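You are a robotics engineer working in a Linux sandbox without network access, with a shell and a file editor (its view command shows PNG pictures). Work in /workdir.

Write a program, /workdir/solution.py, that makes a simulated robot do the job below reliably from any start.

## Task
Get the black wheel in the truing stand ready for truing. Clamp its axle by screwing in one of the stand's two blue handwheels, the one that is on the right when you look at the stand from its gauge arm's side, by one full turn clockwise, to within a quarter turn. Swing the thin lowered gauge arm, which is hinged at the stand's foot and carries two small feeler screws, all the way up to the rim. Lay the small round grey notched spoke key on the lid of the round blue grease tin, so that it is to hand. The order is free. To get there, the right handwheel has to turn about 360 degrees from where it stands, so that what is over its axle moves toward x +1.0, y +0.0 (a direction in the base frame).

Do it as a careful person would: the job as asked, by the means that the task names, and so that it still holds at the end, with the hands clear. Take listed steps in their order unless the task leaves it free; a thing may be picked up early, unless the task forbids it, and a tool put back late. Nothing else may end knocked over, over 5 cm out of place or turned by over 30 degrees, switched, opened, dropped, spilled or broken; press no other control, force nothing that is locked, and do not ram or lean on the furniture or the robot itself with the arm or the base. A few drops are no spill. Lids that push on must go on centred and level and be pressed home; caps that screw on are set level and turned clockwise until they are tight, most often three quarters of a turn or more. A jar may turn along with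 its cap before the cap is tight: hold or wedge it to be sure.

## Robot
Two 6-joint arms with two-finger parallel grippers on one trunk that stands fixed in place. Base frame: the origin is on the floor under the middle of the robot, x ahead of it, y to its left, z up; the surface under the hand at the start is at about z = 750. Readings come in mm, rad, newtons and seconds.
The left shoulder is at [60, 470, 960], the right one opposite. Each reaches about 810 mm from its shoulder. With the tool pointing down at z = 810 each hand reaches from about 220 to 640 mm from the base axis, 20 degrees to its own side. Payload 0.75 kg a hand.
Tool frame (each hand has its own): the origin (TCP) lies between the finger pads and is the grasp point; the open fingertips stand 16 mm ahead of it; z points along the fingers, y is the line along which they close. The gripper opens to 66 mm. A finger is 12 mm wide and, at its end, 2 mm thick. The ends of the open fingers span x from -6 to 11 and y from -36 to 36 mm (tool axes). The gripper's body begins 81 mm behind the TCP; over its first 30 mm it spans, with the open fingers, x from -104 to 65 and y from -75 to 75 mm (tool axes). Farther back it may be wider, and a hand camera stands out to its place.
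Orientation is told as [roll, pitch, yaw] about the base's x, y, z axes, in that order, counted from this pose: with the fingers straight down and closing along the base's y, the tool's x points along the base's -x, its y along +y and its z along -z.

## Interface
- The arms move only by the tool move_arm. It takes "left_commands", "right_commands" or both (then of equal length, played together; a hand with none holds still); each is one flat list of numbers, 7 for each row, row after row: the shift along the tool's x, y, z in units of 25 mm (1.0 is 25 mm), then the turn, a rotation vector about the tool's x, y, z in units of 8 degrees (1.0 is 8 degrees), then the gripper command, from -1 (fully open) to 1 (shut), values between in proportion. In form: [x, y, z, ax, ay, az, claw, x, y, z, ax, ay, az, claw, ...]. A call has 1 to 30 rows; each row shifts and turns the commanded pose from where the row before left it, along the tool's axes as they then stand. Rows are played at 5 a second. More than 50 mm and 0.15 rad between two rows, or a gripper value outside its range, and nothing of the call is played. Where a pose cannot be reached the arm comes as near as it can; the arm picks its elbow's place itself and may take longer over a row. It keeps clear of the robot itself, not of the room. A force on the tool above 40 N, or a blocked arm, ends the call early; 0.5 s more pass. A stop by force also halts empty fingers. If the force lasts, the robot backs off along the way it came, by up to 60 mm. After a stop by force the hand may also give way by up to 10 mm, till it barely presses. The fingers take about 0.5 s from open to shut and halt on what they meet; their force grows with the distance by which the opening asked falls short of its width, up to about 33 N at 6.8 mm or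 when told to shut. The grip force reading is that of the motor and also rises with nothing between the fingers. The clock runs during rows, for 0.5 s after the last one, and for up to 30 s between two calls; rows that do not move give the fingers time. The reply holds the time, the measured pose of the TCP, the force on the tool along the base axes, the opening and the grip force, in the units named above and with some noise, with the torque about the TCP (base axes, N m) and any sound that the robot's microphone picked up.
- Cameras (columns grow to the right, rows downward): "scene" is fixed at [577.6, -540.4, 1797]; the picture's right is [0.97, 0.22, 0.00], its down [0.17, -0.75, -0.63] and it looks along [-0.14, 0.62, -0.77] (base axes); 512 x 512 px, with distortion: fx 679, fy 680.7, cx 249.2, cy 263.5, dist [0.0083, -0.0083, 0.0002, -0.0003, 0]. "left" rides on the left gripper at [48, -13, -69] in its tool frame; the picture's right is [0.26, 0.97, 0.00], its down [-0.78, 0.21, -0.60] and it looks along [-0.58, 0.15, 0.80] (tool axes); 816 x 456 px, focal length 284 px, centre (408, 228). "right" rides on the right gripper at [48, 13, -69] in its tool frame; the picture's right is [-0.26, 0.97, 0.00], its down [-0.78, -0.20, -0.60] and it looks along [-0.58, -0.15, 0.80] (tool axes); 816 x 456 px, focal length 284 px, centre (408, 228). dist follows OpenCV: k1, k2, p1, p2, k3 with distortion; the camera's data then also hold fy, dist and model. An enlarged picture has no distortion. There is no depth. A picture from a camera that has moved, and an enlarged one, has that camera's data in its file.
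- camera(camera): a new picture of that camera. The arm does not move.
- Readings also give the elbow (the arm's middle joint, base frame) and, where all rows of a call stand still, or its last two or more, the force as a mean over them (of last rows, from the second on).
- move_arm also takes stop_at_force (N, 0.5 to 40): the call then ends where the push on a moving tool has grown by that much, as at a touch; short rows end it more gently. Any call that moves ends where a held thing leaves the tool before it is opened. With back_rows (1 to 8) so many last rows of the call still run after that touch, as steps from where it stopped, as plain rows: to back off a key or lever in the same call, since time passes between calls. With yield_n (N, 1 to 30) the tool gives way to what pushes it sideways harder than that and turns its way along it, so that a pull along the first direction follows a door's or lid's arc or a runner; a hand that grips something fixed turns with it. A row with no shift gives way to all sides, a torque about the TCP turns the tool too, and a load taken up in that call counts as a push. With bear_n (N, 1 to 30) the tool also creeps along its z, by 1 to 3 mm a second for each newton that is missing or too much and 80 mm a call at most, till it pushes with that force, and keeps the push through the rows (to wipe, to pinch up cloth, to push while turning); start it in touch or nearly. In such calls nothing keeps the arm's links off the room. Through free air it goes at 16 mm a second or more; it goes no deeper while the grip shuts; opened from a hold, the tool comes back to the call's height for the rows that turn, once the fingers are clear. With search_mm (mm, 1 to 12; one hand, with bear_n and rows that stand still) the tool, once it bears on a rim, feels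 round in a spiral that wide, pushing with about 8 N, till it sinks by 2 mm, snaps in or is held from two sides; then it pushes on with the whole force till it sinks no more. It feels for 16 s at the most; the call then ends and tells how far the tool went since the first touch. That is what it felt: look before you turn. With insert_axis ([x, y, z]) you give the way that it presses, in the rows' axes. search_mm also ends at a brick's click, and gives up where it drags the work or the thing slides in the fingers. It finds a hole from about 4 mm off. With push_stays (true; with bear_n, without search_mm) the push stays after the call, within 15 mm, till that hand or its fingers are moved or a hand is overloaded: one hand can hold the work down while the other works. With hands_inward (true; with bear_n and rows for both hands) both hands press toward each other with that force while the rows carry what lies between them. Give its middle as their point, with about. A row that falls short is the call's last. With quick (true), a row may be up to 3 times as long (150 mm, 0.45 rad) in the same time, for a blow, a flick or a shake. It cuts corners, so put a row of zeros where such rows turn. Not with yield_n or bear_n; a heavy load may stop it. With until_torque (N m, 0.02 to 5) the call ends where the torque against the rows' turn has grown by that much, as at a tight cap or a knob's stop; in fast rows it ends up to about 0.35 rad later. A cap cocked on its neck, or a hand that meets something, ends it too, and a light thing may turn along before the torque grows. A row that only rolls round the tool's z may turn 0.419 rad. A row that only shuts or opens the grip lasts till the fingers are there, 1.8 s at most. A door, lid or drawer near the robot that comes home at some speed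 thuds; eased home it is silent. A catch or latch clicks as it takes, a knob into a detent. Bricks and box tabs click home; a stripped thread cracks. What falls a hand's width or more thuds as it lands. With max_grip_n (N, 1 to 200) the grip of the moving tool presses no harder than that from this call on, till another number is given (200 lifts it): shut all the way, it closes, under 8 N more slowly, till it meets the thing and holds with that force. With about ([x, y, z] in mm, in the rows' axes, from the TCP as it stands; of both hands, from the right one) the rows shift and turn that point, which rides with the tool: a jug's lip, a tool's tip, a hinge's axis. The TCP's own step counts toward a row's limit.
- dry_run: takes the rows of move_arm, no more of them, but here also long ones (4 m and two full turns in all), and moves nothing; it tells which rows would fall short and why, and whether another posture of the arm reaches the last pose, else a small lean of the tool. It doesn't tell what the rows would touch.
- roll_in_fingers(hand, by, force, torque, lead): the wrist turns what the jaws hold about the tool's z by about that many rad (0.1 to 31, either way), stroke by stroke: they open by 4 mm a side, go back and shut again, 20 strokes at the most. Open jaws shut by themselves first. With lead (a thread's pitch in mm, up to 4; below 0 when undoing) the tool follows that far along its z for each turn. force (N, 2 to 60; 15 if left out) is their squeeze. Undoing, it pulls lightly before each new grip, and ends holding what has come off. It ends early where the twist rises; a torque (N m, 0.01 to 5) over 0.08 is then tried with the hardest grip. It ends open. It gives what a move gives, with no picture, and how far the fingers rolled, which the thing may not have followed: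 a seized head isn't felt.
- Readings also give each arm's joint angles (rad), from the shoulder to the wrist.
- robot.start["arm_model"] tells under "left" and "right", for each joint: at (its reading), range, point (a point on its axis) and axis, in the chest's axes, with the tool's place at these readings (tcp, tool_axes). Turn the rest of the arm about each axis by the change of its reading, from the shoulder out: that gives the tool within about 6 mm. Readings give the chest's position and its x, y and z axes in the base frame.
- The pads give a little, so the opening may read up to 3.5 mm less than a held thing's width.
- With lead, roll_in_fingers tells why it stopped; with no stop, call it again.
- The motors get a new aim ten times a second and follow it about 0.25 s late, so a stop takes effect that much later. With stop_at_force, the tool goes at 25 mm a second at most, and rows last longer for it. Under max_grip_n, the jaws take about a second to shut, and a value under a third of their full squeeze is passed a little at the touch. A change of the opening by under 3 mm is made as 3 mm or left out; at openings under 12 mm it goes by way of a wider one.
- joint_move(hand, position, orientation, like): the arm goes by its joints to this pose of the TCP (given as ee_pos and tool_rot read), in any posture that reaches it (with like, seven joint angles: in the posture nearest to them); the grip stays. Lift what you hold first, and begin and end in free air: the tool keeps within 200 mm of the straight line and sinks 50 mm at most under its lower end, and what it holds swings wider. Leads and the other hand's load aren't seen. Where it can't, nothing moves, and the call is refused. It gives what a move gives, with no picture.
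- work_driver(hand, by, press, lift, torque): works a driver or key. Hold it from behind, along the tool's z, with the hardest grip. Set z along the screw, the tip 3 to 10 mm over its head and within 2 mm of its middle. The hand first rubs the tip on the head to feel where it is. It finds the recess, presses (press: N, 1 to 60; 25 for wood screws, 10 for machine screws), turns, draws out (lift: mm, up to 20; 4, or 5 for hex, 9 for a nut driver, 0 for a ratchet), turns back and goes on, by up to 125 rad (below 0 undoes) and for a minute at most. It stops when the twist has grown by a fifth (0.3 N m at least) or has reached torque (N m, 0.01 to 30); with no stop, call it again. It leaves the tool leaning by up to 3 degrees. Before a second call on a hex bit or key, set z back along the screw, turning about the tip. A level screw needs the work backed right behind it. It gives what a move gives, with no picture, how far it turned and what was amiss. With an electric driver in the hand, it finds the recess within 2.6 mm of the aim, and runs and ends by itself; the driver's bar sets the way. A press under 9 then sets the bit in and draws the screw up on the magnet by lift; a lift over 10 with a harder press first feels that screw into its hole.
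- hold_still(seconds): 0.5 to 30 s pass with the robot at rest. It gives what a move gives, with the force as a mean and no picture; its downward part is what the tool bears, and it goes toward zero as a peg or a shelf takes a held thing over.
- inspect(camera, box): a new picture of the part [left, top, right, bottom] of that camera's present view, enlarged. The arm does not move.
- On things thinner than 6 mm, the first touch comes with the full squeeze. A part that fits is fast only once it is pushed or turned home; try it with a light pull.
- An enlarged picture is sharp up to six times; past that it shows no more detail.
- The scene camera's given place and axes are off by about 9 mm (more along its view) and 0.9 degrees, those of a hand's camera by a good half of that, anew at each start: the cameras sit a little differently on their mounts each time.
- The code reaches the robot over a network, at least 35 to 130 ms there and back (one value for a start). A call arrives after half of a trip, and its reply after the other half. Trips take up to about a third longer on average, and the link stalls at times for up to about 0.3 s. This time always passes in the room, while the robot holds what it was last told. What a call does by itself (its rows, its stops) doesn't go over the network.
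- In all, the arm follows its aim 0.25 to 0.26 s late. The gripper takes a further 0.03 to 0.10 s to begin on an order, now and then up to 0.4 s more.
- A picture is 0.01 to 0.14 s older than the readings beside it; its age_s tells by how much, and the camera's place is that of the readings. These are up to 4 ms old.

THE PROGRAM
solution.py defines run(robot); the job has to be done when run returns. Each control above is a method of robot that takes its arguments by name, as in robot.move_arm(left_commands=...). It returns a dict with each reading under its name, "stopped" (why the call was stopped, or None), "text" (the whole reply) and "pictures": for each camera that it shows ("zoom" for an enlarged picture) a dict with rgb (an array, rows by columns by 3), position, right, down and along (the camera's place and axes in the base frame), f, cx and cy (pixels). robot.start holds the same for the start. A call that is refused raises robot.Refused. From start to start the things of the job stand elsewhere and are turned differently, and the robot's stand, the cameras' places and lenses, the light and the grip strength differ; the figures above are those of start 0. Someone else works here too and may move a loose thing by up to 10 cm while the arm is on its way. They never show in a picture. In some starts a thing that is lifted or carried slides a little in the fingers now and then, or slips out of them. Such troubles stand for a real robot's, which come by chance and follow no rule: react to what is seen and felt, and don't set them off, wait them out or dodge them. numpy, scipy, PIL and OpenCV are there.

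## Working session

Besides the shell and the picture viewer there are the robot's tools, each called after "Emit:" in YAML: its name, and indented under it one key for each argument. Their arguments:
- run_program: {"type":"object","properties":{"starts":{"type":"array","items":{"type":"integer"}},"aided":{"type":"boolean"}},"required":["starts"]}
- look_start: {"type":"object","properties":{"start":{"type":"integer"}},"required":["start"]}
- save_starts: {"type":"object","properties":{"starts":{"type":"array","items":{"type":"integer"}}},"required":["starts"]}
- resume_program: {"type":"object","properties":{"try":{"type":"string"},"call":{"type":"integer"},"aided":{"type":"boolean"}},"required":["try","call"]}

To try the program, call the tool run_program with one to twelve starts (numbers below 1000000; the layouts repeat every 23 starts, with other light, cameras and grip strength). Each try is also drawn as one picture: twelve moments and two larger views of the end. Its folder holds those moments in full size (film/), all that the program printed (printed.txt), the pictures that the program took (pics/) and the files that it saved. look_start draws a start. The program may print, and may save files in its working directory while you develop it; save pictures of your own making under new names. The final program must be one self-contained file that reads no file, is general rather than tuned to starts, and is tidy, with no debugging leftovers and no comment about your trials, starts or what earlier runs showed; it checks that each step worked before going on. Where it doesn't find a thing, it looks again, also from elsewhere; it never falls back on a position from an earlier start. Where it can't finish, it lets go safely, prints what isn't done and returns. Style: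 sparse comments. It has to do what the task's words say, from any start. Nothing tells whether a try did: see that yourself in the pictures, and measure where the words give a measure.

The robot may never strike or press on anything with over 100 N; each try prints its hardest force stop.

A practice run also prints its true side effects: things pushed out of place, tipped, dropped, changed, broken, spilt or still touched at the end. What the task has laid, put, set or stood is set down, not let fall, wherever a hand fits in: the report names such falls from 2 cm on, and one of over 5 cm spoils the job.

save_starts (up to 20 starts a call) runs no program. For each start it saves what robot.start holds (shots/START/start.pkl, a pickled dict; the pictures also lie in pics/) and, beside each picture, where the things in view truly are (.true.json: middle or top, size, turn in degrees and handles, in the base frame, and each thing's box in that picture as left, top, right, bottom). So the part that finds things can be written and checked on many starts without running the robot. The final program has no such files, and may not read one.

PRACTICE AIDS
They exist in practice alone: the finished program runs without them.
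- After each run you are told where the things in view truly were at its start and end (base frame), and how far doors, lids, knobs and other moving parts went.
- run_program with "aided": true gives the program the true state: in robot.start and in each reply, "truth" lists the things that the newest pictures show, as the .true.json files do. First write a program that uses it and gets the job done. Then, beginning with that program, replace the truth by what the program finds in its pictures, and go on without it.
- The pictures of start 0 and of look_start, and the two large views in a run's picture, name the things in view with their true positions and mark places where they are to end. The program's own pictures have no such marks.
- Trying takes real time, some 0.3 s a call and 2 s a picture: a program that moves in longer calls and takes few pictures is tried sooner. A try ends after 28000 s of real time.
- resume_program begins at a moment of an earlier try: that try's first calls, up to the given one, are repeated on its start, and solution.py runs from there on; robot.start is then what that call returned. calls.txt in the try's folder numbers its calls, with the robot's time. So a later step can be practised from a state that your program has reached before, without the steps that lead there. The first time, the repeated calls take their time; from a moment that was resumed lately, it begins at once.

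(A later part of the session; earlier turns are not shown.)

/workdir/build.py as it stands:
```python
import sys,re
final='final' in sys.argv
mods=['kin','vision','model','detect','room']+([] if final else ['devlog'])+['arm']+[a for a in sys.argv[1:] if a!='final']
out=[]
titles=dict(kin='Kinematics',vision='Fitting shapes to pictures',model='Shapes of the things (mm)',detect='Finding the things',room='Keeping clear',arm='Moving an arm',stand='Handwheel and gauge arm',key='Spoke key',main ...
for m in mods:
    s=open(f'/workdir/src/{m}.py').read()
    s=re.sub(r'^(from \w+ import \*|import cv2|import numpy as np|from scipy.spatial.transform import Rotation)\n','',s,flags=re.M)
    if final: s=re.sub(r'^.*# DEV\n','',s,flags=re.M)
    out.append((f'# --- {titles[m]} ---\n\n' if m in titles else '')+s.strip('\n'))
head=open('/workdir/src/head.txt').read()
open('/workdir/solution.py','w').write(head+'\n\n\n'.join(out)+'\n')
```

Emit:
run_program:
  starts: [200,201,202,203,204,205,206,207,208,209,210,211]

```text
start 200: the program ran to its end; ended at 308 s after 161 calls; force stops 0; side effects: none; picture: runs/034_start200/film.png
truly, at the start (base frame, mm): right handwheel middle [656.0, -183.0, 1092.0], turned to -360.0 degrees (shut 2160.0, open -3240.0); gauge arm middle [512.0, -24.0, 856.0], turned to 30.2 degrees (shut 0.0, open 32.0); round spoke key middle [428.0, 75.0, 753.0], turned 10.0 degrees; blue grease tin middle [421.0, 172.0, 786.0], turned 94.0 degrees
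truly, at the end (base frame, mm): right handwheel middle [667.0, -178.0, 1092.0], turned to 0.1 degrees (shut 2160.0, open -3240.0); gauge arm middle [545.0, -29.0, 919.0], turned to -1.1 degrees (shut 0.0, open 32.0); round spoke key middle [426.0, 174.0, 825.0], turned -4.0 degrees; blue grease tin middle [421.0, 172.0, 786.0], turned 94.0 degrees; right feeler screw middle [477.0, -91.0, 1025.0], turned to -0.0 degrees (shut 2160.0, open -1440.0)
truly, parts that move: right handwheel turns from 2160 (shut) to -3240 (open) degrees: -360 at the start, -360.2 to 0.1 on the way, 0.1 at the end; gauge arm turns from 0 (shut) to 32 (open) degrees: 30.2 at the start, -1.1 to 31.8 on the way, -1.1 at the end; right axle cup slides from 12 (shut) to -18 (open) mm: -2 at the start, -2 to -0 on the way, 0 at the end; wheel hub turns from 0 (shut) to 4 (open) degrees: -0.2 at the start, -0.2 to 0.4 on the way, 0.4 at the end; hub flanges turns from 0 (shut) to 4 (open) degrees: -0.2 at the start, -0.2 to -0.2 on the way, -0.2 at the end; spare bronze wheel axle turns from 0 (shut) to 360 (open) degrees: 0.1 at the start, 0.1 to 0.1 on the way, 0.1 at the end; hub flanges turns from 0 (shut) to 4 (open) degrees: -0.3 at the start, -0.3 to -0.3 on the way, -0.3 at the end; black bicycle wheel axle turns from 0 (shut) to 360 (open) degrees: 0.8 at the start, 0.7 to 1 on the way, 0.9 at the end
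Done: the axle is clamped, the gauge arm is up and the spoke key lies on the tin.

start 201: the program ran to its end; ended at 397 s after 194 calls; force stops 0; side effects: none; picture: runs/034_start201/film.png
truly, at the start (base frame, mm): right handwheel middle [656.0, -83.0, 1092.0], turned to -360.0 degrees (shut 2160.0, open -3240.0); gauge arm middle [512.0, 76.0, 856.0], turned to 30.2 degrees (shut 0.0, open 32.0); round spoke key middle [337.0, 245.0, 753.0], turned -61.0 degrees; blue grease tin middle [451.0, 325.0, 786.0], turned -162.0 degrees; left feeler screw middle [395.0, 113.0, 914.0], turned to 0.0 degrees (shut 2160.0, open -1440.0); left handwheel middle [656.0, 210.0, 1106.0], turned to 0.0 degrees (shut 540.0, open -5400.0)
truly, at the end (base frame, mm): right handwheel middle [670.0, -78.0, 1092.0], turned to 6.2 degrees (shut 2160.0, open -3240.0); gauge arm middle [545.0, 70.0, 919.0], turned to -0.9 degrees (shut 0.0, open 32.0); round spoke key middle [448.0, 325.0, 825.0], turned -31.0 degrees; blue grease tin middle [451.0, 325.0, 786.0], turned -162.0 degrees; left feeler screw middle [473.0, 101.0, 1029.0], turned to 0.0 degrees (shut 2160.0, open -1440.0); left handwheel middle [656.0, 213.0, 1106.0], turned to -0.0 degrees (shut 540.0, open -5400.0)
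truly, parts that move: right handwheel turns from 2160 (shut) to -3240 (open) degrees: -360 at the start, -360 to 6.2 on the way, 6.2 at the end; gauge arm turns from 0 (shut) to 32 (open) degrees: 30.2 at the start, -0.9 to 32 on the way, -0.9 at the end; left feeler screw turns from 2160 (shut) to -1440 (open) degrees: 0 at the start, 0 to 0 on the way, 0 at the end; left handwheel turns from 540 (shut) to -5400 (open) degrees: 0 at the start, 0 to 0 on the way, -0 at the end; right axle cup slides from 12 (shut) to -18 (open) mm: -2 at the start, -2 to 0 on the way, 0 at the end; hub flanges turns from 0 (shut) to 4 (open) degrees: -0.2 at the start, -0.2 to -0.2 on the way, -0.2 at the end; spare bronze wheel axle turns from 0 (shut) to 360 (open) degrees: 0.1 at the start, 0.1 to 0.1 on the way, 0.1 at the end; wheel hub turns from 0 (shut) to 4 (open) degrees: -0.2 at the start, -0.2 to -0.2 on the way, -0.2 at the end
Done: the axle is clamped, the gauge arm is up and the spoke key lies on the tin.

start 202: the program ran to its end; ended at 361 s after 162 calls; force stops 0; side effects: none; picture: runs/034_start202/film.png
truly, at the start (base frame, mm): right handwheel middle [406.0, -523.0, 1092.0], turned to -360.0 degrees (shut 2160.0, open -3240.0); gauge arm middle [416.0, -308.0, 856.0], turned to 30.2 degrees (shut 0.0, open 32.0); round spoke key middle [319.0, -176.0, 753.0], turned 15.0 degrees; blue grease tin middle [532.0, -28.0, 786.0], turned 76.0 degrees; thick cardboard core middle [275.0, -572.0, 787.0], turned -135.0 degrees; spoke nipple middle [115.0, -640.0, 809.0], turned to 0.0 degrees (shut 720.0, open -900.0); spoke nipple middle [157.0, -651.0, 805.0], turned to 0.0 degrees (shut 720.0, open -900.0); right feeler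 screw middle [293.0, -266.0, 910.0], turned to -0.0 degrees (shut 2160.0, open -1440.0); spoke nipple middle [196.0, -670.0, 809.0], turned to 0.0 degrees (shut 720.0, open -900.0); spoke nipple middle [229.0, -697.0, 807.0], turned to 0.0 degrees (shut 720.0, open -900.0); black seat pin middle [318.0, -655.0, 760.0], turned 91.0 degrees; spoke nipple middle [448.0, -355.0, 926.0], turned to -55.0 degrees (shut 720.0, open -900.0); spoke nipple middle [256.0, -731.0, 813.0], turned to 0.0 degrees (shut 720.0, open -900.0); spoke nipple middle [475.0, -385.0, 911.0], turned to -30.0 degrees (shut 720.0, open -900.0); wrapped pink chain guard middle [333.0, -708.0, 813.0], turned -170.0 degrees; left feeler screw middle [359.0, -200.0, 914.0], turned to 0.0 degrees (shut 2160.0, open -1440.0)
truly, at the end (base frame, mm): right handwheel middle [409.0, -522.0, 1092.0], turned to -0.7 degrees (shut 2160.0, open -3240.0); gauge arm middle [433.0, -330.0, 920.0], turned to -1.4 degrees (shut 0.0, open 32.0); round spoke key middle [535.0, -28.0, 825.0], turned 136.0 degrees; blue grease tin middle [533.0, -28.0, 786.0], turned 76.0 degrees; black bicycle wheel middle [505.0, -423.0, 1098.0], turned 12.0 degrees; black bicycle wheel axle middle [505.0, -423.0, 1098.0], turned to -0.9 degrees (shut 0.0, open 360.0); wheel hub middle [505.0, -423.0, 1098.0], turned to 0.4 degrees (shut 0.0, open 4.0); hub flanges middle [505.0, -423.0, 1098.0], turned to -0.3 degrees (shut 0.0, open 4.0); right feeler screw middle [342.0, -324.0, 1026.0], turned to -0.0 degrees (shut 2160.0, open -1440.0); spoke nipple middle [383.0, -299.0, 1014.0], turned to -40.0 degrees (shut 720.0, open -900.0); spoke nipple middle [196.0, -670.0, 809.0], turned to 0.0 degrees (shut 720.0, open -900.0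); spoke nipple middle [229.0, -697.0, 807.0], turned to 0.0 degrees (shut 720.0, open -900.0); spoke nipple middle [403.0, -312.0, 977.0], turned to -15.0 degrees (shut 720.0, open -900.0); thick cardboard core middle [275.0, -572.0, 787.0], turned -135.0 degrees; wrapped pink chain guard middle [333.0, -708.0, 813.0], turned -170.0 degrees; left axle cup middle [560.0, -367.0, 1102.0], slid to 0.0 (shut 3.0, open -30.0)
truly, parts that move: right handwheel turns from 2160 (shut) to -3240 (open) degrees: -360 at the start, -360.1 to -0.7 on the way, -0.7 at the end; gauge arm turns from 0 (shut) to 32 (open) degrees: 30.2 at the start, -1.4 to 31.6 on the way, -1.4 at the end; spoke nipple turns from 720 (shut) to -900 (open) degrees: 0 at the start, 0 to 0 on the way, 0 at the end; spoke nipple turns from 720 (shut) to -900 (open) degrees: 0 at the start, 0 to 0 on the way, 0 at the end; right feeler screw turns from 2160 (shut) to -1440 (open) degrees: -0 at the start, -0 to -0 on the way, -0 at the end; spoke nipple turns from 720 (shut) to -900 (open) degrees: 0 at the start, 0 to 0 on the way, 0 at the end; spoke nipple turns from 720 (shut) to -900 (open) degrees: 0 at the start, 0 to 0 on the way, 0 at the end; spoke nipple turns from 720 (shut) to -900 (open) degrees: -55 at the start, -55 to -55 on the way, -55 at the end
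Done: the axle is clamped, the gauge arm is up and the spoke key lies on the tin.

start 203: the program ran to its end; ended at 313 s after 151 calls; force stops 2, the hardest at 40 N; side effects: none; picture: runs/034_start203/film.png
truly, at the start (base frame, mm): right handwheel middle [656.0, -133.0, 1092.0], turned to -360.0 degrees (shut 2160.0, open -3240.0); gauge arm middle [512.0, 26.0, 856.0], turned to 30.2 degrees (shut 0.0, open 32.0); round spoke key middle [440.0, 35.0, 753.0], turned -41.0 degrees; blue grease tin middle [393.0, 211.0, 786.0], turned 80.0 degrees
truly, at the end (base frame, mm): right handwheel middle [659.0, -130.0, 1092.0], turned to -13.7 degrees (shut 2160.0, open -3240.0); gauge arm middle [541.0, 23.0, 920.0], turned to -1.5 degrees (shut 0.0, open 32.0); round spoke key middle [396.0, 210.0, 825.0], turned 32.0 degrees; blue grease tin middle [393.0, 211.0, 786.0], turned 80.0 degrees
truly, parts that move: right handwheel turns from 2160 (shut) to -3240 (open) degrees: -360 at the start, -360 to -13.7 on the way, -13.7 at the end; gauge arm turns from 0 (shut) to 32 (open) degrees: 30.2 at the start, -1.5 to 31.9 on the way, -1.5 at the end; right axle cup slides from 12 (shut) to -18 (open) mm: -2 at the start, -2 to -0.1 on the way, -0.1 at the end; wheel hub turns from 0 (shut) to 4 (open) degrees: -0.2 at the start, -0.2 to 0.4 on the way, 0.4 at the end; hub flanges turns from 0 (shut) to 4 (open) degrees: -0.2 at the start, -0.2 to -0.2 on the way, -0.2 at the end; spare bronze wheel axle turns from 0 (shut) to 360 (open) degrees: 0.1 at the start, 0.1 to 0.1 on the way, 0.1 at the end; black bicycle wheel axle turns from 0 (shut) to 360 (open) degrees: 0.8 at the start, 0.6 to 2.9 on the way, 2.8 at the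 end; hub flanges turns from 0 (shut) to 4 (open) degrees: -0.3 at the start, -0.3 to -0.3 on the way, -0.3 at the end
Done: the axle is clamped, the gauge arm is up and the spoke key lies on the tin.

start 204: the program ran to its end; ended at 313 s after 155 calls; force stops 0; side effects: none; picture: runs/034_start204/film.png
truly, at the start (base frame, mm): right handwheel middle [656.0, -233.0, 1092.0], turned to -360.0 degrees (shut 2160.0, open -3240.0); gauge arm middle [512.0, -74.0, 856.0], turned to 30.2 degrees (shut 0.0, open 32.0); round spoke key middle [260.0, 35.0, 753.0], turned -115.0 degrees; blue grease tin middle [396.0, 209.0, 786.0], turned 59.0 degrees; thick timber block middle [340.0, 700.0, 795.0], turned -87.0 degrees; right feeler screw middle [395.0, -131.0, 910.0], turned to -0.0 degrees (shut 2160.0, open -1440.0); 20 inch knobbly tyre middle [554.0, 705.0, 876.0], turned -60.0 degrees
truly, at the end (base frame, mm): right handwheel middle [666.0, -229.0, 1092.0], turned to -4.8 degrees (shut 2160.0, open -3240.0); gauge arm middle [545.0, -79.0, 920.0], turned to -1.7 degrees (shut 0.0, open 32.0); round spoke key middle [398.0, 205.0, 825.0], turned -145.0 degrees; blue grease tin middle [396.0, 209.0, 786.0], turned 59.0 degrees; right feeler screw middle [478.0, -140.0, 1027.0], turned to -0.0 degrees (shut 2160.0, open -1440.0)
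truly, parts that move: right handwheel turns from 2160 (shut) to -3240 (open) degrees: -360 at the start, -360 to -4.8 on the way, -4.8 at the end; gauge arm turns from 0 (shut) to 32 (open) degrees: 30.2 at the start, -1.7 to 32 on the way, -1.7 at the end; right feeler screw turns from 2160 (shut) to -1440 (open) degrees: -0 at the start, -0 to -0 on the way, -0 at the end; right axle cup slides from 12 (shut) to -18 (open) mm: -2 at the start, -2 to -0 on the way, -0 at the end; hub flanges turns from 0 (shut) to 4 (open) degrees: -0.3 at the start, -0.3 to -0.3 on the way, -0.3 at the end; wheel hub turns from 0 (shut) to 4 (open) degrees: 0.4 at the start, -0.2 to 0.4 on the way, -0.2 at the end; black bicycle wheel axle turns from 0 (shut) to 360 (open) degrees: 0.8 at the start, 0.4 to 2 on the way, 1.6 at the end; spare bronze wheel axle turns from 0 (shut) to 360 (open) degrees: 0.1 at the start, 0.1 to 0.1 on the way, 0.1 at the end
Done: the axle is clamped, the gauge arm is up and the spoke key lies on the tin.

start 205: the program ran to its end; ended at 297 s after 158 calls; force stops 0; side effects: none; picture: runs/034_start205/film.png
truly, at the start (base frame, mm): right handwheel middle [656.0, -233.0, 1092.0], turned to -360.0 degrees (shut 2160.0, open -3240.0); gauge arm middle [512.0, -74.0, 856.0], turned to 30.2 degrees (shut 0.0, open 32.0); round spoke key middle [302.0, 63.0, 753.0], turned -68.0 degrees; blue grease tin middle [406.0, 277.0, 786.0], turned -172.0 degrees; thick timber block middle [340.0, 700.0, 795.0], turned -87.0 degrees; right feeler screw middle [395.0, -131.0, 910.0], turned to -0.0 degrees (shut 2160.0, open -1440.0); 20 inch knobbly tyre middle [554.0, 705.0, 876.0], turned -60.0 degrees
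truly, at the end (base frame, mm): right handwheel middle [658.0, -232.0, 1092.0], turned to -2.4 degrees (shut 2160.0, open -3240.0); gauge arm middle [540.0, -78.0, 919.0], turned to -1.1 degrees (shut 0.0, open 32.0); round spoke key middle [403.0, 277.0, 825.0], turned -37.0 degrees; blue grease tin middle [406.0, 277.0, 786.0], turned -172.0 degrees; right feeler screw middle [470.0, -138.0, 1025.0], turned to -0.0 degrees (shut 2160.0, open -1440.0); spoke nipple middle [470.0, -94.0, 1146.0], turned to -20.0 degrees (shut 720.0, open -900.0); spoke nipple middle [464.0, -96.0, 1103.0], turned to -75.0 degrees (shut 720.0, open -900.0); spoke nipple middle [485.0, -99.0, 1186.0], turned to -270.0 degrees (shut 720.0, open -900.0); spoke nipple middle [467.0, -91.0, 1060.0], turned to -220.0 degrees (shut 720.0, open -900.0); spoke nipple middle [509.0, -98.0, 1223.0], turned to -60.0 degrees (shut 720.0, open -900.0); spoke nipple middle [481.0, -92.0, 1019.0], turned to -40.0 degrees (shut 720.0, open -900.0)
truly, parts that move: right handwheel turns from 2160 (shut) to -3240 (open) degrees: -360 at the start, -360 to -2.4 on the way, -2.4 at the end; gauge arm turns from 0 (shut) to 32 (open) degrees: 30.2 at the start, -1.1 to 31.7 on the way, -1.1 at the end; right feeler screw turns from 2160 (shut) to -1440 (open) degrees: -0 at the start, -0 to -0 on the way, -0 at the end; right axle cup slides from 12 (shut) to -18 (open) mm: -2 at the start, -2 to -0 on the way, -0 at the end; wheel hub turns from 0 (shut) to 4 (open) degrees: 0.4 at the start, 0.4 to 0.4 on the way, 0.4 at the end; hub flanges turns from 0 (shut) to 4 (open) degrees: -0.3 at the start, -0.3 to -0.3 on the way, -0.3 at the end; black bicycle wheel axle turns from 0 (shut) to 360 (open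) degrees: 0.8 at the start, 0.3 to 0.8 on the way, 0.7 at the end; wheel hub turns from 0 (shut) to 4 (open) degrees: -0.2 at the start, -0.2 to -0.2 on the way, -0.2 at the end
Done: the axle is clamped, the gauge arm is up and the spoke key lies on the tin.

start 206: the program ran to its end; ended at 372 s after 189 calls; force stops 0; side effects: none; picture: runs/034_start206/film.png
truly, at the start (base frame, mm): right handwheel middle [706.0, -183.0, 1092.0], turned to -360.0 degrees (shut 2160.0, open -3240.0); gauge arm middle [562.0, -24.0, 856.0], turned to 30.2 degrees (shut 0.0, open 32.0); round spoke key middle [313.0, 50.0, 753.0], turned 146.0 degrees; blue grease tin middle [469.0, 304.0, 786.0], turned 77.0 degrees
truly, at the end (base frame, mm): right handwheel middle [705.0, -182.0, 1092.0], turned to 0.1 degrees (shut 2160.0, open -3240.0); gauge arm middle [588.0, -28.0, 919.0], turned to -1.1 degrees (shut 0.0, open 32.0); round spoke key middle [470.0, 303.0, 825.0], turned 91.0 degrees; blue grease tin middle [469.0, 304.0, 786.0], turned 77.0 degrees
truly, parts that move: right handwheel turns from 2160 (shut) to -3240 (open) degrees: -360 at the start, -360.1 to 0.1 on the way, 0.1 at the end; gauge arm turns from 0 (shut) to 32 (open) degrees: 30.2 at the start, -1.1 to 31.8 on the way, -1.1 at the end; right axle cup slides from 12 (shut) to -18 (open) mm: -2 at the start, -2 to -0 on the way, 0 at the end; spare bronze wheel axle turns from 0 (shut) to 360 (open) degrees: 0.1 at the start, 0 to 0.1 on the way, 0 at the end; hub flanges turns from 0 (shut) to 4 (open) degrees: -0.2 at the start, -0.3 to -0.2 on the way, -0.3 at the end; wheel hub turns from 0 (shut) to 4 (open) degrees: -0.2 at the start, -0.2 to -0.2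 on the way, -0.2 at the end; wheel hub turns from 0 (shut) to 4 (open) degrees: 0.4 at the start, 0.4 to 0.4 on the way, 0.4 at the end; black bicycle wheel axle turns from 0 (shut) to 360 (open) degrees: 0.8 at the start, 0.7 to 1 on the way, 1 at the end
Done: the axle is clamped, the gauge arm is up and the spoke key lies on the tin.

start 207: the program ran to its end; ended at 317 s after 162 calls; force stops 0; side effects: none; picture: runs/034_start207/film.png
truly, at the start (base frame, mm): right handwheel middle [656.0, -133.0, 1092.0], turned to -360.0 degrees (shut 2160.0, open -3240.0); gauge arm middle [512.0, 26.0, 856.0], turned to 30.2 degrees (shut 0.0, open 32.0); round spoke key middle [401.0, 35.0, 753.0], turned -174.0 degrees; blue grease tin middle [382.0, 310.0, 786.0], turned 16.0 degrees
truly, at the end (base frame, mm): right handwheel middle [661.0, -130.0, 1092.0], turned to -4.8 degrees (shut 2160.0, open -3240.0); gauge arm middle [541.0, 23.0, 919.0], turned to -1.1 degrees (shut 0.0, open 32.0); round spoke key middle [386.0, 309.0, 825.0], turned -50.0 degrees; blue grease tin middle [382.0, 310.0, 786.0], turned 16.0 degrees
truly, parts that move: right handwheel turns from 2160 (shut) to -3240 (open) degrees: -360 at the start, -360 to -4.8 on the way, -4.8 at the end; gauge arm turns from 0 (shut) to 32 (open) degrees: 30.2 at the start, -1.1 to 31.8 on the way, -1.1 at the end; hub flanges turns from 0 (shut) to 4 (open) degrees: -0.2 at the start, -0.2 to -0.2 on the way, -0.2 at the end; wheel hub turns from 0 (shut) to 4 (open) degrees: -0.2 at the start, -0.2 to -0.2 on the way, -0.2 at the end; spare bronze wheel axle turns from 0 (shut) to 360 (open) degrees: 0.1 at the start, 0.1 to 0.1 on the way, 0.1 at the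 end; black bicycle wheel axle turns from 0 (shut) to 360 (open) degrees: 0.8 at the start, 0.3 to 0.8 on the way, 0.5 at the end; wheel hub turns from 0 (shut) to 4 (open) degrees: 0.4 at the start, 0.4 to 0.4 on the way, 0.4 at the end; hub flanges turns from 0 (shut) to 4 (open) degrees: -0.3 at the start, -0.3 to -0.3 on the way, -0.3 at the end
Done: the axle is clamped, the gauge arm is up and the spoke key lies on the tin.

start 208: the program ran to its end; ended at 333 s after 160 calls; force stops 0; side effects: none; picture: runs/034_start208/film.png
truly, at the start (base frame, mm): right handwheel middle [606.0, -83.0, 1092.0], turned to -360.0 degrees (shut 2160.0, open -3240.0); gauge arm middle [462.0, 76.0, 856.0], turned to 30.2 degrees (shut 0.0, open 32.0); round spoke key middle [403.0, 58.0, 753.0], turned 59.0 degrees; blue grease tin middle [265.0, 271.0, 786.0], turned -32.0 degrees; left handwheel middle [606.0, 210.0, 1106.0], turned to 0.0 degrees (shut 540.0, open -5400.0); spoke nipple middle [484.0, -371.0, 809.0], turned to 0.0 degrees (shut 720.0, open -900.0); left feeler screw middle [345.0, 113.0, 914.0], turned to 0.0 degrees (shut 2160.0, open -1440.0)
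truly, at the end (base frame, mm): right handwheel middle [615.0, -78.0, 1092.0], turned to -1.7 degrees (shut 2160.0, open -3240.0); gauge arm middle [494.0, 73.0, 920.0], turned to -1.6 degrees (shut 0.0, open 32.0); round spoke key middle [268.0, 270.0, 825.0], turned 134.0 degrees; blue grease tin middle [265.0, 271.0, 786.0], turned -32.0 degrees; left handwheel middle [607.0, 212.0, 1106.0], turned to -0.0 degrees (shut 540.0, open -5400.0); left feeler screw middle [424.0, 105.0, 1031.0], turned to 0.0 degrees (shut 2160.0, open -1440.0); spoke nipple middle [484.0, -371.0, 809.0], turned to 0.0 degrees (shut 720.0, open -900.0)
truly, parts that move: right handwheel turns from 2160 (shut) to -3240 (open) degrees: -360 at the start, -360.1 to -1.7 on the way, -1.7 at the end; gauge arm turns from 0 (shut) to 32 (open) degrees: 30.2 at the start, -1.6 to 31.8 on the way, -1.6 at the end; left handwheel turns from 540 (shut) to -5400 (open) degrees: 0 at the start, 0 to 0 on the way, -0 at the end; spoke nipple turns from 720 (shut) to -900 (open) degrees: 0 at the start, 0 to 0 on the way, 0 at the end; left feeler screw turns from 2160 (shut) to -1440 (open) degrees: 0 at the start, 0 to 0 on the way, 0 at the end; spoke nipple turns from 720 (shut) to -900 (open) degrees: 0 at the start, 0 to 0 on the way, 0 at the end; wheel hub turns from 0 (shut) to 4 (open) degrees: -0.2 at the start, -0.2 to 0.4 on the way, 0.4 at the end; hub flanges turns from 0 (shut) to 4 (open) degrees: -0.2 at the start, -0.3 to -0 on the way, -0.3 at the end
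Done: the axle is clamped, the gauge arm is up and the spoke key lies on the tin.

start 209: the program ran to its end; ended at 313 s after 161 calls; force stops 0; side effects: none; picture: runs/034_start209/film.png
truly, at the start (base frame, mm): right handwheel middle [606.0, -83.0, 1092.0], turned to -360.0 degrees (shut 2160.0, open -3240.0); gauge arm middle [462.0, 76.0, 856.0], turned to 30.2 degrees (shut 0.0, open 32.0); round spoke key middle [388.0, 189.0, 753.0], turned -98.0 degrees; blue grease tin middle [390.0, 364.0, 786.0], turned 56.0 degrees; left handwheel middle [606.0, 210.0, 1106.0], turned to 0.0 degrees (shut 540.0, open -5400.0); left feeler screw middle [345.0, 113.0, 914.0], turned to 0.0 degrees (shut 2160.0, open -1440.0)
truly, at the end (base frame, mm): right handwheel middle [608.0, -81.0, 1092.0], turned to -13.0 degrees (shut 2160.0, open -3240.0); gauge arm middle [490.0, 72.0, 919.0], turned to -1.2 degrees (shut 0.0, open 32.0); round spoke key middle [394.0, 366.0, 825.0], turned -53.0 degrees; blue grease tin middle [390.0, 364.0, 786.0], turned 56.0 degrees; left feeler screw middle [420.0, 106.0, 1030.0], turned to 0.0 degrees (shut 2160.0, open -1440.0); left handwheel middle [606.0, 210.0, 1106.0], turned to -0.0 degrees (shut 540.0, open -5400.0); spoke nipple middle [420.0, 56.0, 1146.0], turned to -20.0 degrees (shut 720.0, open -900.0); spoke nipple middle [414.0, 55.0, 1103.0], turned to -75.0 degrees (shut 720.0, open -900.0); spoke nipple middle [417.0, 60.0, 1060.0], turned to -220.0 degrees (shut 720.0, open -900.0); spoke nipple middle [435.0, 51.0, 1187.0], turned to -270.0 degrees (shut 720.0, open -900.0)
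truly, parts that move: right handwheel turns from 2160 (shut) to -3240 (open) degrees: -360 at the start, -360 to -11.2 on the way, -13 at the end; gauge arm turns from 0 (shut) to 32 (open) degrees: 30.2 at the start, -1.2 to 31.6 on the way, -1.2 at the end; left handwheel turns from 540 (shut) to -5400 (open) degrees: 0 at the start, 0 to 0 on the way, -0 at the end; left feeler screw turns from 2160 (shut) to -1440 (open) degrees: 0 at the start, 0 to 0 on the way, 0 at the end; spare bronze wheel axle turns from 0 (shut) to 360 (open) degrees: 0.1 at the start, 0 to 0.1 on the way, 0 at the end; hub flanges turns from 0 (shut) to 4 (open) degrees: -0.2 at the start, -0.3 to -0.2 on the way, -0.3 at the end; wheel hub turns from 0 (shut) to 4 (open) degrees: -0.2 at the start, -0.2 to 0.4 on the way, 0.4 at the end; hub flanges turns from 0 (shut) to 4 (open) degrees: -0.2 at the start, -0.2 to -0.2 on the way, -0.2 at the end
Done: the axle is clamped, the gauge arm is up and the spoke key lies on the tin.

start 210: the program ran to its end; ended at 323 s after 158 calls; force stops 0; side effects: none; picture: runs/034_start210/film.png
truly, at the start (base frame, mm): right handwheel middle [656.0, -233.0, 1092.0], turned to -360.0 degrees (shut 2160.0, open -3240.0); gauge arm middle [512.0, -74.0, 856.0], turned to 30.2 degrees (shut 0.0, open 32.0); round spoke key middle [291.0, -60.0, 753.0], turned 170.0 degrees; blue grease tin middle [346.0, 164.0, 786.0], turned -23.0 degrees; spoke nipple middle [469.0, -93.0, 1146.0], turned to -20.0 degrees (shut 720.0, open -900.0); spoke nipple middle [484.0, -98.0, 1186.0], turned to -270.0 degrees (shut 720.0, open -900.0); right feeler screw middle [395.0, -131.0, 910.0], turned to -0.0 degrees (shut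 2160.0, open -1440.0); spoke nipple middle [508.0, -96.0, 1222.0], turned to -60.0 degrees (shut 720.0, open -900.0); thick timber block middle [340.0, 700.0, 795.0], turned -87.0 degrees; 20 inch knobbly tyre middle [554.0, 705.0, 876.0], turned -60.0 degrees; spoke nipple middle [539.0, -101.0, 1252.0], turned to -360.0 degrees (shut 720.0, open -900.0)
truly, at the end (base frame, mm): right handwheel middle [660.0, -231.0, 1092.0], turned to -2.0 degrees (shut 2160.0, open -3240.0); gauge arm middle [540.0, -79.0, 919.0], turned to -1.0 degrees (shut 0.0, open 32.0); round spoke key middle [353.0, 165.0, 825.0], turned -101.0 degrees; blue grease tin middle [346.0, 164.0, 786.0], turned -23.0 degrees; right feeler screw middle [471.0, -140.0, 1025.0], turned to -0.0 degrees (shut 2160.0, open -1440.0); spoke nipple middle [465.0, -97.0, 1103.0], turned to -75.0 degrees (shut 720.0, open -900.0); spoke nipple middle [471.0, -96.0, 1146.0], turned to -20.0 degrees (shut 720.0, open -900.0); spoke nipple middle [486.0, -101.0, 1187.0], turned to -270.0 degrees (shut 720.0, open -900.0); spoke nipple middle [468.0, -92.0, 1060.0], turned to -220.0 degrees (shut 720.0, open -900.0); spoke nipple middle [510.0, -99.0, 1223.0], turned to -60.0 degrees (shut 720.0, open -900.0); thick timber block middle [340.0, 700.0, 795.0], turned -87.0 degrees; spoke nipple middle [542.0, -103.0, 1253.0], turned to -360.0 degrees (shut 720.0, open -900.0)
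truly, parts that move: right handwheel turns from 2160 (shut) to -3240 (open) degrees: -360 at the start, -360 to -2 on the way, -2 at the end; gauge arm turns from 0 (shut) to 32 (open) degrees: 30.2 at the start, -1 to 31.8 on the way, -1 at the end; spoke nipple turns from 720 (shut) to -900 (open) degrees: -20 at the start, -20 to -20 on the way, -20 at the end; spoke nipple turns from 720 (shut) to -900 (open) degrees: -270 at the start, -270 to -270 on the way, -270 at the end; right feeler screw turns from 2160 (shut) to -1440 (open) degrees: -0 at the start, -0 to -0 on the way, -0 at the end; spoke nipple turns from 720 (shut) to -900 (open) degrees: -60 at the start, -60 to -60 on the way, -60 at the end; spoke nipple turns from 720 (shut) to -900 (open) degrees: -360 at the start, -360 to -360 on the way, -360 at the end; right axle cup slides from 12 (shut) to -18 (open) mm: -2 at the start, -2 to -0 on the way, -0 at the end
Done: the axle is clamped, the gauge arm is up and the spoke key lies on the tin.

start 211: the program ran to its end; ended at 325 s after 159 calls; force stops 0; side effects: none; picture: runs/034_start211/film.png
truly, at the start (base frame, mm): right handwheel middle [656.0, -133.0, 1092.0], turned to -360.0 degrees (shut 2160.0, open -3240.0); gauge arm middle [512.0, 26.0, 856.0], turned to 30.2 degrees (shut 0.0, open 32.0); round spoke key middle [272.0, 208.0, 753.0], turned 126.0 degrees; blue grease tin middle [434.0, 253.0, 786.0], turned 85.0 degrees
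truly, at the end (base frame, mm): right handwheel middle [654.0, -132.0, 1092.0], turned to -7.8 degrees (shut 2160.0, open -3240.0); gauge arm middle [538.0, 23.0, 919.0], turned to -0.9 degrees (shut 0.0, open 32.0); round spoke key middle [436.0, 254.0, 825.0], turned 80.0 degrees; blue grease tin middle [434.0, 253.0, 786.0], turned 85.0 degrees
truly, parts that move: right handwheel turns from 2160 (shut) to -3240 (open) degrees: -360 at the start, -360 to -7.5 on the way, -7.8 at the end; gauge arm turns from 0 (shut) to 32 (open) degrees: 30.2 at the start, -0.9 to 31.8 on the way, -0.9 at the end; right axle cup slides from 12 (shut) to -18 (open) mm: -2 at the start, -2 to -0 on the way, -0 at the end; wheel hub turns from 0 (shut) to 4 (open) degrees: -0.2 at the start, -0.2 to -0.2 on the way, -0.2 at the end; spare bronze wheel axle turns from 0 (shut) to 360 (open) degrees: 0.1 at the start, 0 to 0.1 on the way, 0 at the end; hub flanges turns from 0 (shut) to 4 (open) degrees: -0.2 at the start, -0.2 to -0.2 on the way, -0.2 at the end; black bicycle wheel axle turns from 0 (shut) to 360 (open) degrees: 0.8 at the start, 0.1 to 0.8 on the way, 0.4 at the end; hub flanges turns from 0 (shut) to 4 (open) degrees: -0.3 at the start, -0.3 to -0.3 on the way, -0.3 at the end
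Done: the axle is clamped, the gauge arm is up and the spoke key lies on the tin.
```

```bash
cd /workdir; md5sum solution.py final_v1.py; ls runs/034_start203 runs/034_start203/pics | head -60; cut -c1-200 runs/034_start203/calls.txt | grep -n -i -B3 -A3 "stop\|force" | head -60
```

```text
8e4b9f21e6b76890062c0ff2a805a660  solution.py
8e4b9f21e6b76890062c0ff2a805a660  final_v1.py
runs/034_start203:
calls.txt
film
film.png
pics
printed.txt
solution.py

runs/034_start203/pics:
000_left.json
000_left.png
000_right.json
000_right.png
000_scene.json
000_scene.png
001_scene.json
001_scene.png
007_right.json
007_right.png
010_right.json
010_right.png
013_right.json
013_right.png
027_right.json
027_right.png
030_right.json
030_right.png
041_right.json
041_right.png
045_right.json
045_right.png
058_right.json
058_right.png
061_right.json
061_right.png
072_right.json
072_right.png
076_right.json
076_right.png
087_right.json
087_right.png
091_right.json
091_right.png
103_right.json
103_right.png
104_scene.json
104_scene.png
111_left.json
111_left.png
117_right.json
117_right.png
120_right.json
120_right.png
130_right.json
130_right.png
141_right.json
141_right.png
147_scene.json
147_scene.png
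149_left.json
```

View /workdir/runs/034_start203/film.png

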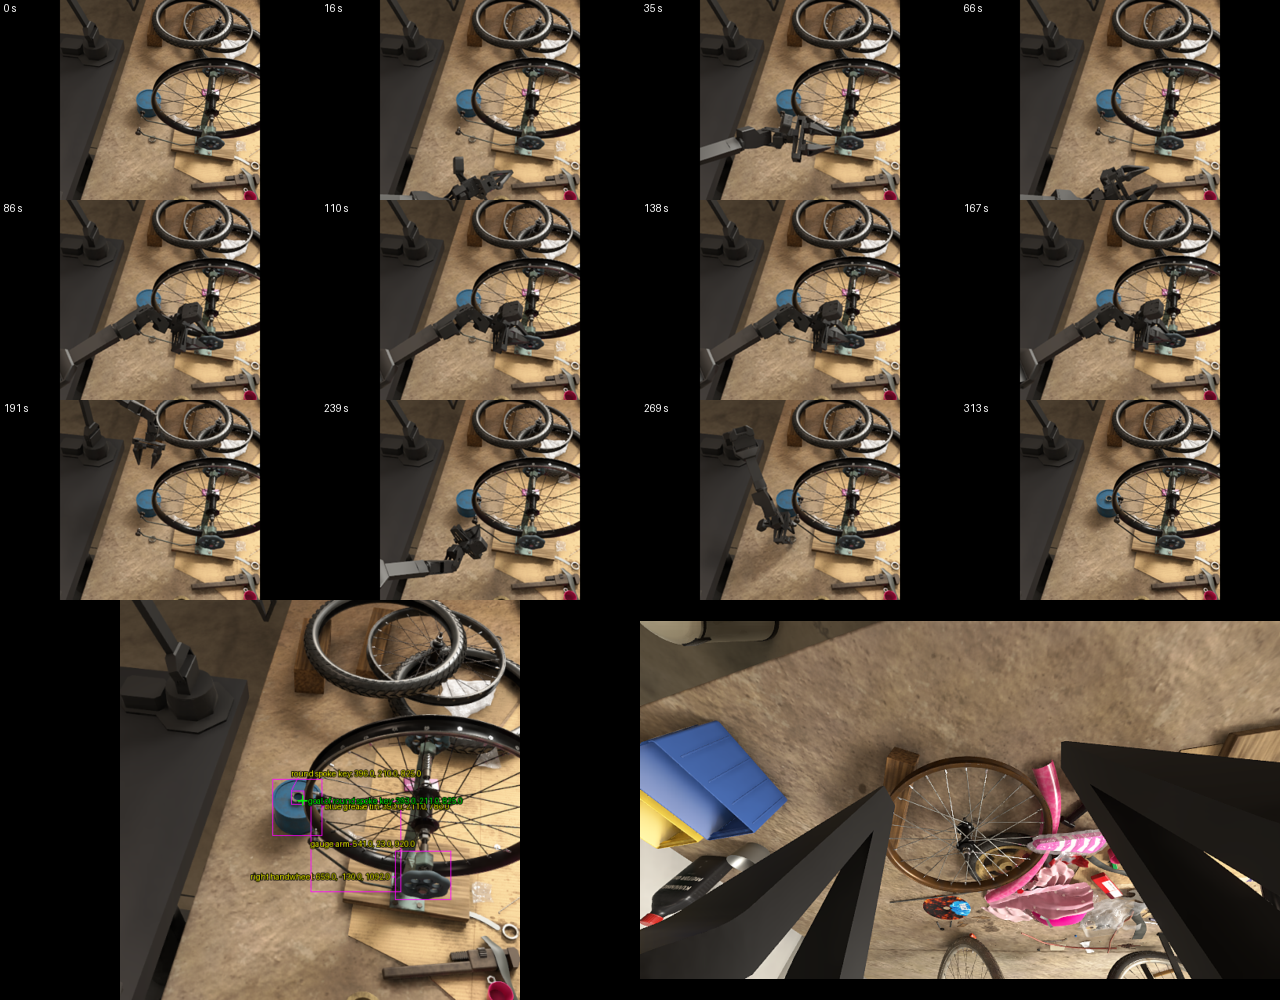

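```bash
cd /workdir; head -c 600 runs/034_start203/calls.txt; echo ...; tail -n +100 runs/034_start203/calls.txt | cut -c1-170; ls runs/034_start203/pics | tail -22; cat runs/034_start203/printed.txt
```

```text
1 1.4 s camera
2 5.2 s joint_move
3 8.6 s move_arm
4 10.0 s joint_move
5 11.9 s move_arm
6 12.0 s camera
7 15.8 s move_arm
8 16.0 s camera
9 24.1 s move_arm
10 24.3 s camera
11 26.3 s move_arm
12 27.1 s move_arm
13 28.2 s move_arm
14 29.0 s move_arm
15 30.2 s move_arm
16 31.8 s move_arm
17 32.9 s move_arm
18 34.1 s move_arm
19 35.3 s move_arm
20 40.5 s move_arm
21 40.6 s camera
22 49.0 s move_arm
23 49.1 s camera
24 51.2 s move_arm
25 52.2 s move_arm
26 53.9 s move_arm
27 56.7 s move_arm
28 57.5 s move_arm
29 58.7 s move_arm
30 60.0 s move_arm
31 65.7 s move_arm
32 65.8 s camera
33 74.5 s move...
100 223.7 s move_arm
101 224.9 s move_arm
102 226.3 s move_arm
103 229.3 s move_arm
104 229.4 s camera
105 233.8 s move_arm
106 235.2 s move_arm
107 236.4 s move_arm
108 237.7 s move_arm
109 239.5 s move_arm
110 240.3 s move_arm
111 241.5 s move_arm
112 243.0 s move_arm
113 245.9 s move_arm
114 246.1 s camera
115 249.0 s move_arm
116 250.0 s joint_move
117 251.4 s joint_move
118 255.0 s move_arm
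119 255.2 s camera
120 262.3 s move_arm
121 262.4 s camera
122 265.1 s move_arm
123 265.2 s camera
124 266.7 s move_arm
125 266.8 s camera
126 268.2 s move_arm
127 269.2 s move_arm
128 270.1 s move_arm
129 271.8 s move_arm
130 273.2 s move_arm
131 275.0 s move_arm
132 279.0 s move_arm
133 279.2 s camera
134 280.5 s move_arm
135 281.7 s move_arm
136 283.0 s move_arm
137 283.8 s move_arm
138 284.6 s move_arm
139 285.8 s move_arm
140 286.9 s move_arm
141 288.3 s move_arm
142 288.4 s camera
143 296.4 s move_arm
144 300.5 s move_arm
145 301.4 s joint_move
146 302.8 s joint_move
147 304.5 s move_arm
148 304.6 s camera
149 307.8 s move_arm
150 309.2 s joint_move
151 313.1 s move_arm
117_right.json
117_right.png
120_right.json
120_right.png
130_right.json
130_right.png
141_right.json
141_right.png
147_scene.json
147_scene.png
149_left.json
149_left.png
151_left.json
151_left.png
153_left.json
153_left.png
162_left.json
162_left.png
172_left.json
172_left.png
179_right.json
179_right.png
Done: the axle is clamped, the gauge arm is up and the spoke key lies on the tin.
```

```bash
cd /workdir; python3 build.py stand key main
```

```text
(no output)
```

Emit:
run_program:
  starts: [203]

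```text
start 203: the program ran to its end; ended at 362 s after 179 calls; force stops 0; side effects: none; picture: runs/035_start203/film.png
truly, at the start (base frame, mm): right handwheel middle [656.0, -133.0, 1092.0], turned to -360.0 degrees (shut 2160.0, open -3240.0); gauge arm middle [512.0, 26.0, 856.0], turned to 30.2 degrees (shut 0.0, open 32.0); round spoke key middle [440.0, 35.0, 753.0], turned -41.0 degrees; blue grease tin middle [393.0, 211.0, 786.0], turned 80.0 degrees
truly, at the end (base frame, mm): right handwheel middle [659.0, -130.0, 1092.0], turned to -1.7 degrees (shut 2160.0, open -3240.0); gauge arm middle [542.0, 23.0, 920.0], turned to -1.9 degrees (shut 0.0, open 32.0); round spoke key middle [399.0, 213.0, 825.0], turned 22.0 degrees; blue grease tin middle [393.0, 211.0, 786.0], turned 80.0 degrees
truly, parts that move: right handwheel turns from 2160 (shut) to -3240 (open) degrees: -360 at the start, -360 to -1.7 on the way, -1.7 at the end; gauge arm turns from 0 (shut) to 32 (open) degrees: 30.2 at the start, -1.9 to 31.8 on the way, -1.9 at the end; right axle cup slides from 12 (shut) to -18 (open) mm: -2 at the start, -2 to -0 on the way, -0 at the end; spare bronze wheel axle turns from 0 (shut) to 360 (open) degrees: 0.1 at the start, 0.1 to 0.1 on the way, 0.1 at the end; hub flanges turns from 0 (shut) to 4 (open) degrees: -0.2 at the start, -0.2 to -0.2 on the way, -0.2 at the end; wheel hub turns from 0 (shut) to 4 (open) degrees: -0.2 at the start, -0.2 to -0.2 on the way, -0.2 at the end; hub flanges turns from 0 (shut) to 4 (open) degrees: -0.3 at the start, -0.3 to -0.3 on the way, -0.3 at the end; wheel hub turns from 0 (shut) to 4 (open) degrees: 0.4 at the start, 0.4 to 0.4 on the way, 0.4 at the end
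trouble: the left arm was stopped: stopped in row 6 (left hand): the held thing left the tool; the commanded pose is now the measured one
Done: the axle is clamped, the gauge arm is up and the spoke key lies on the tin.
```

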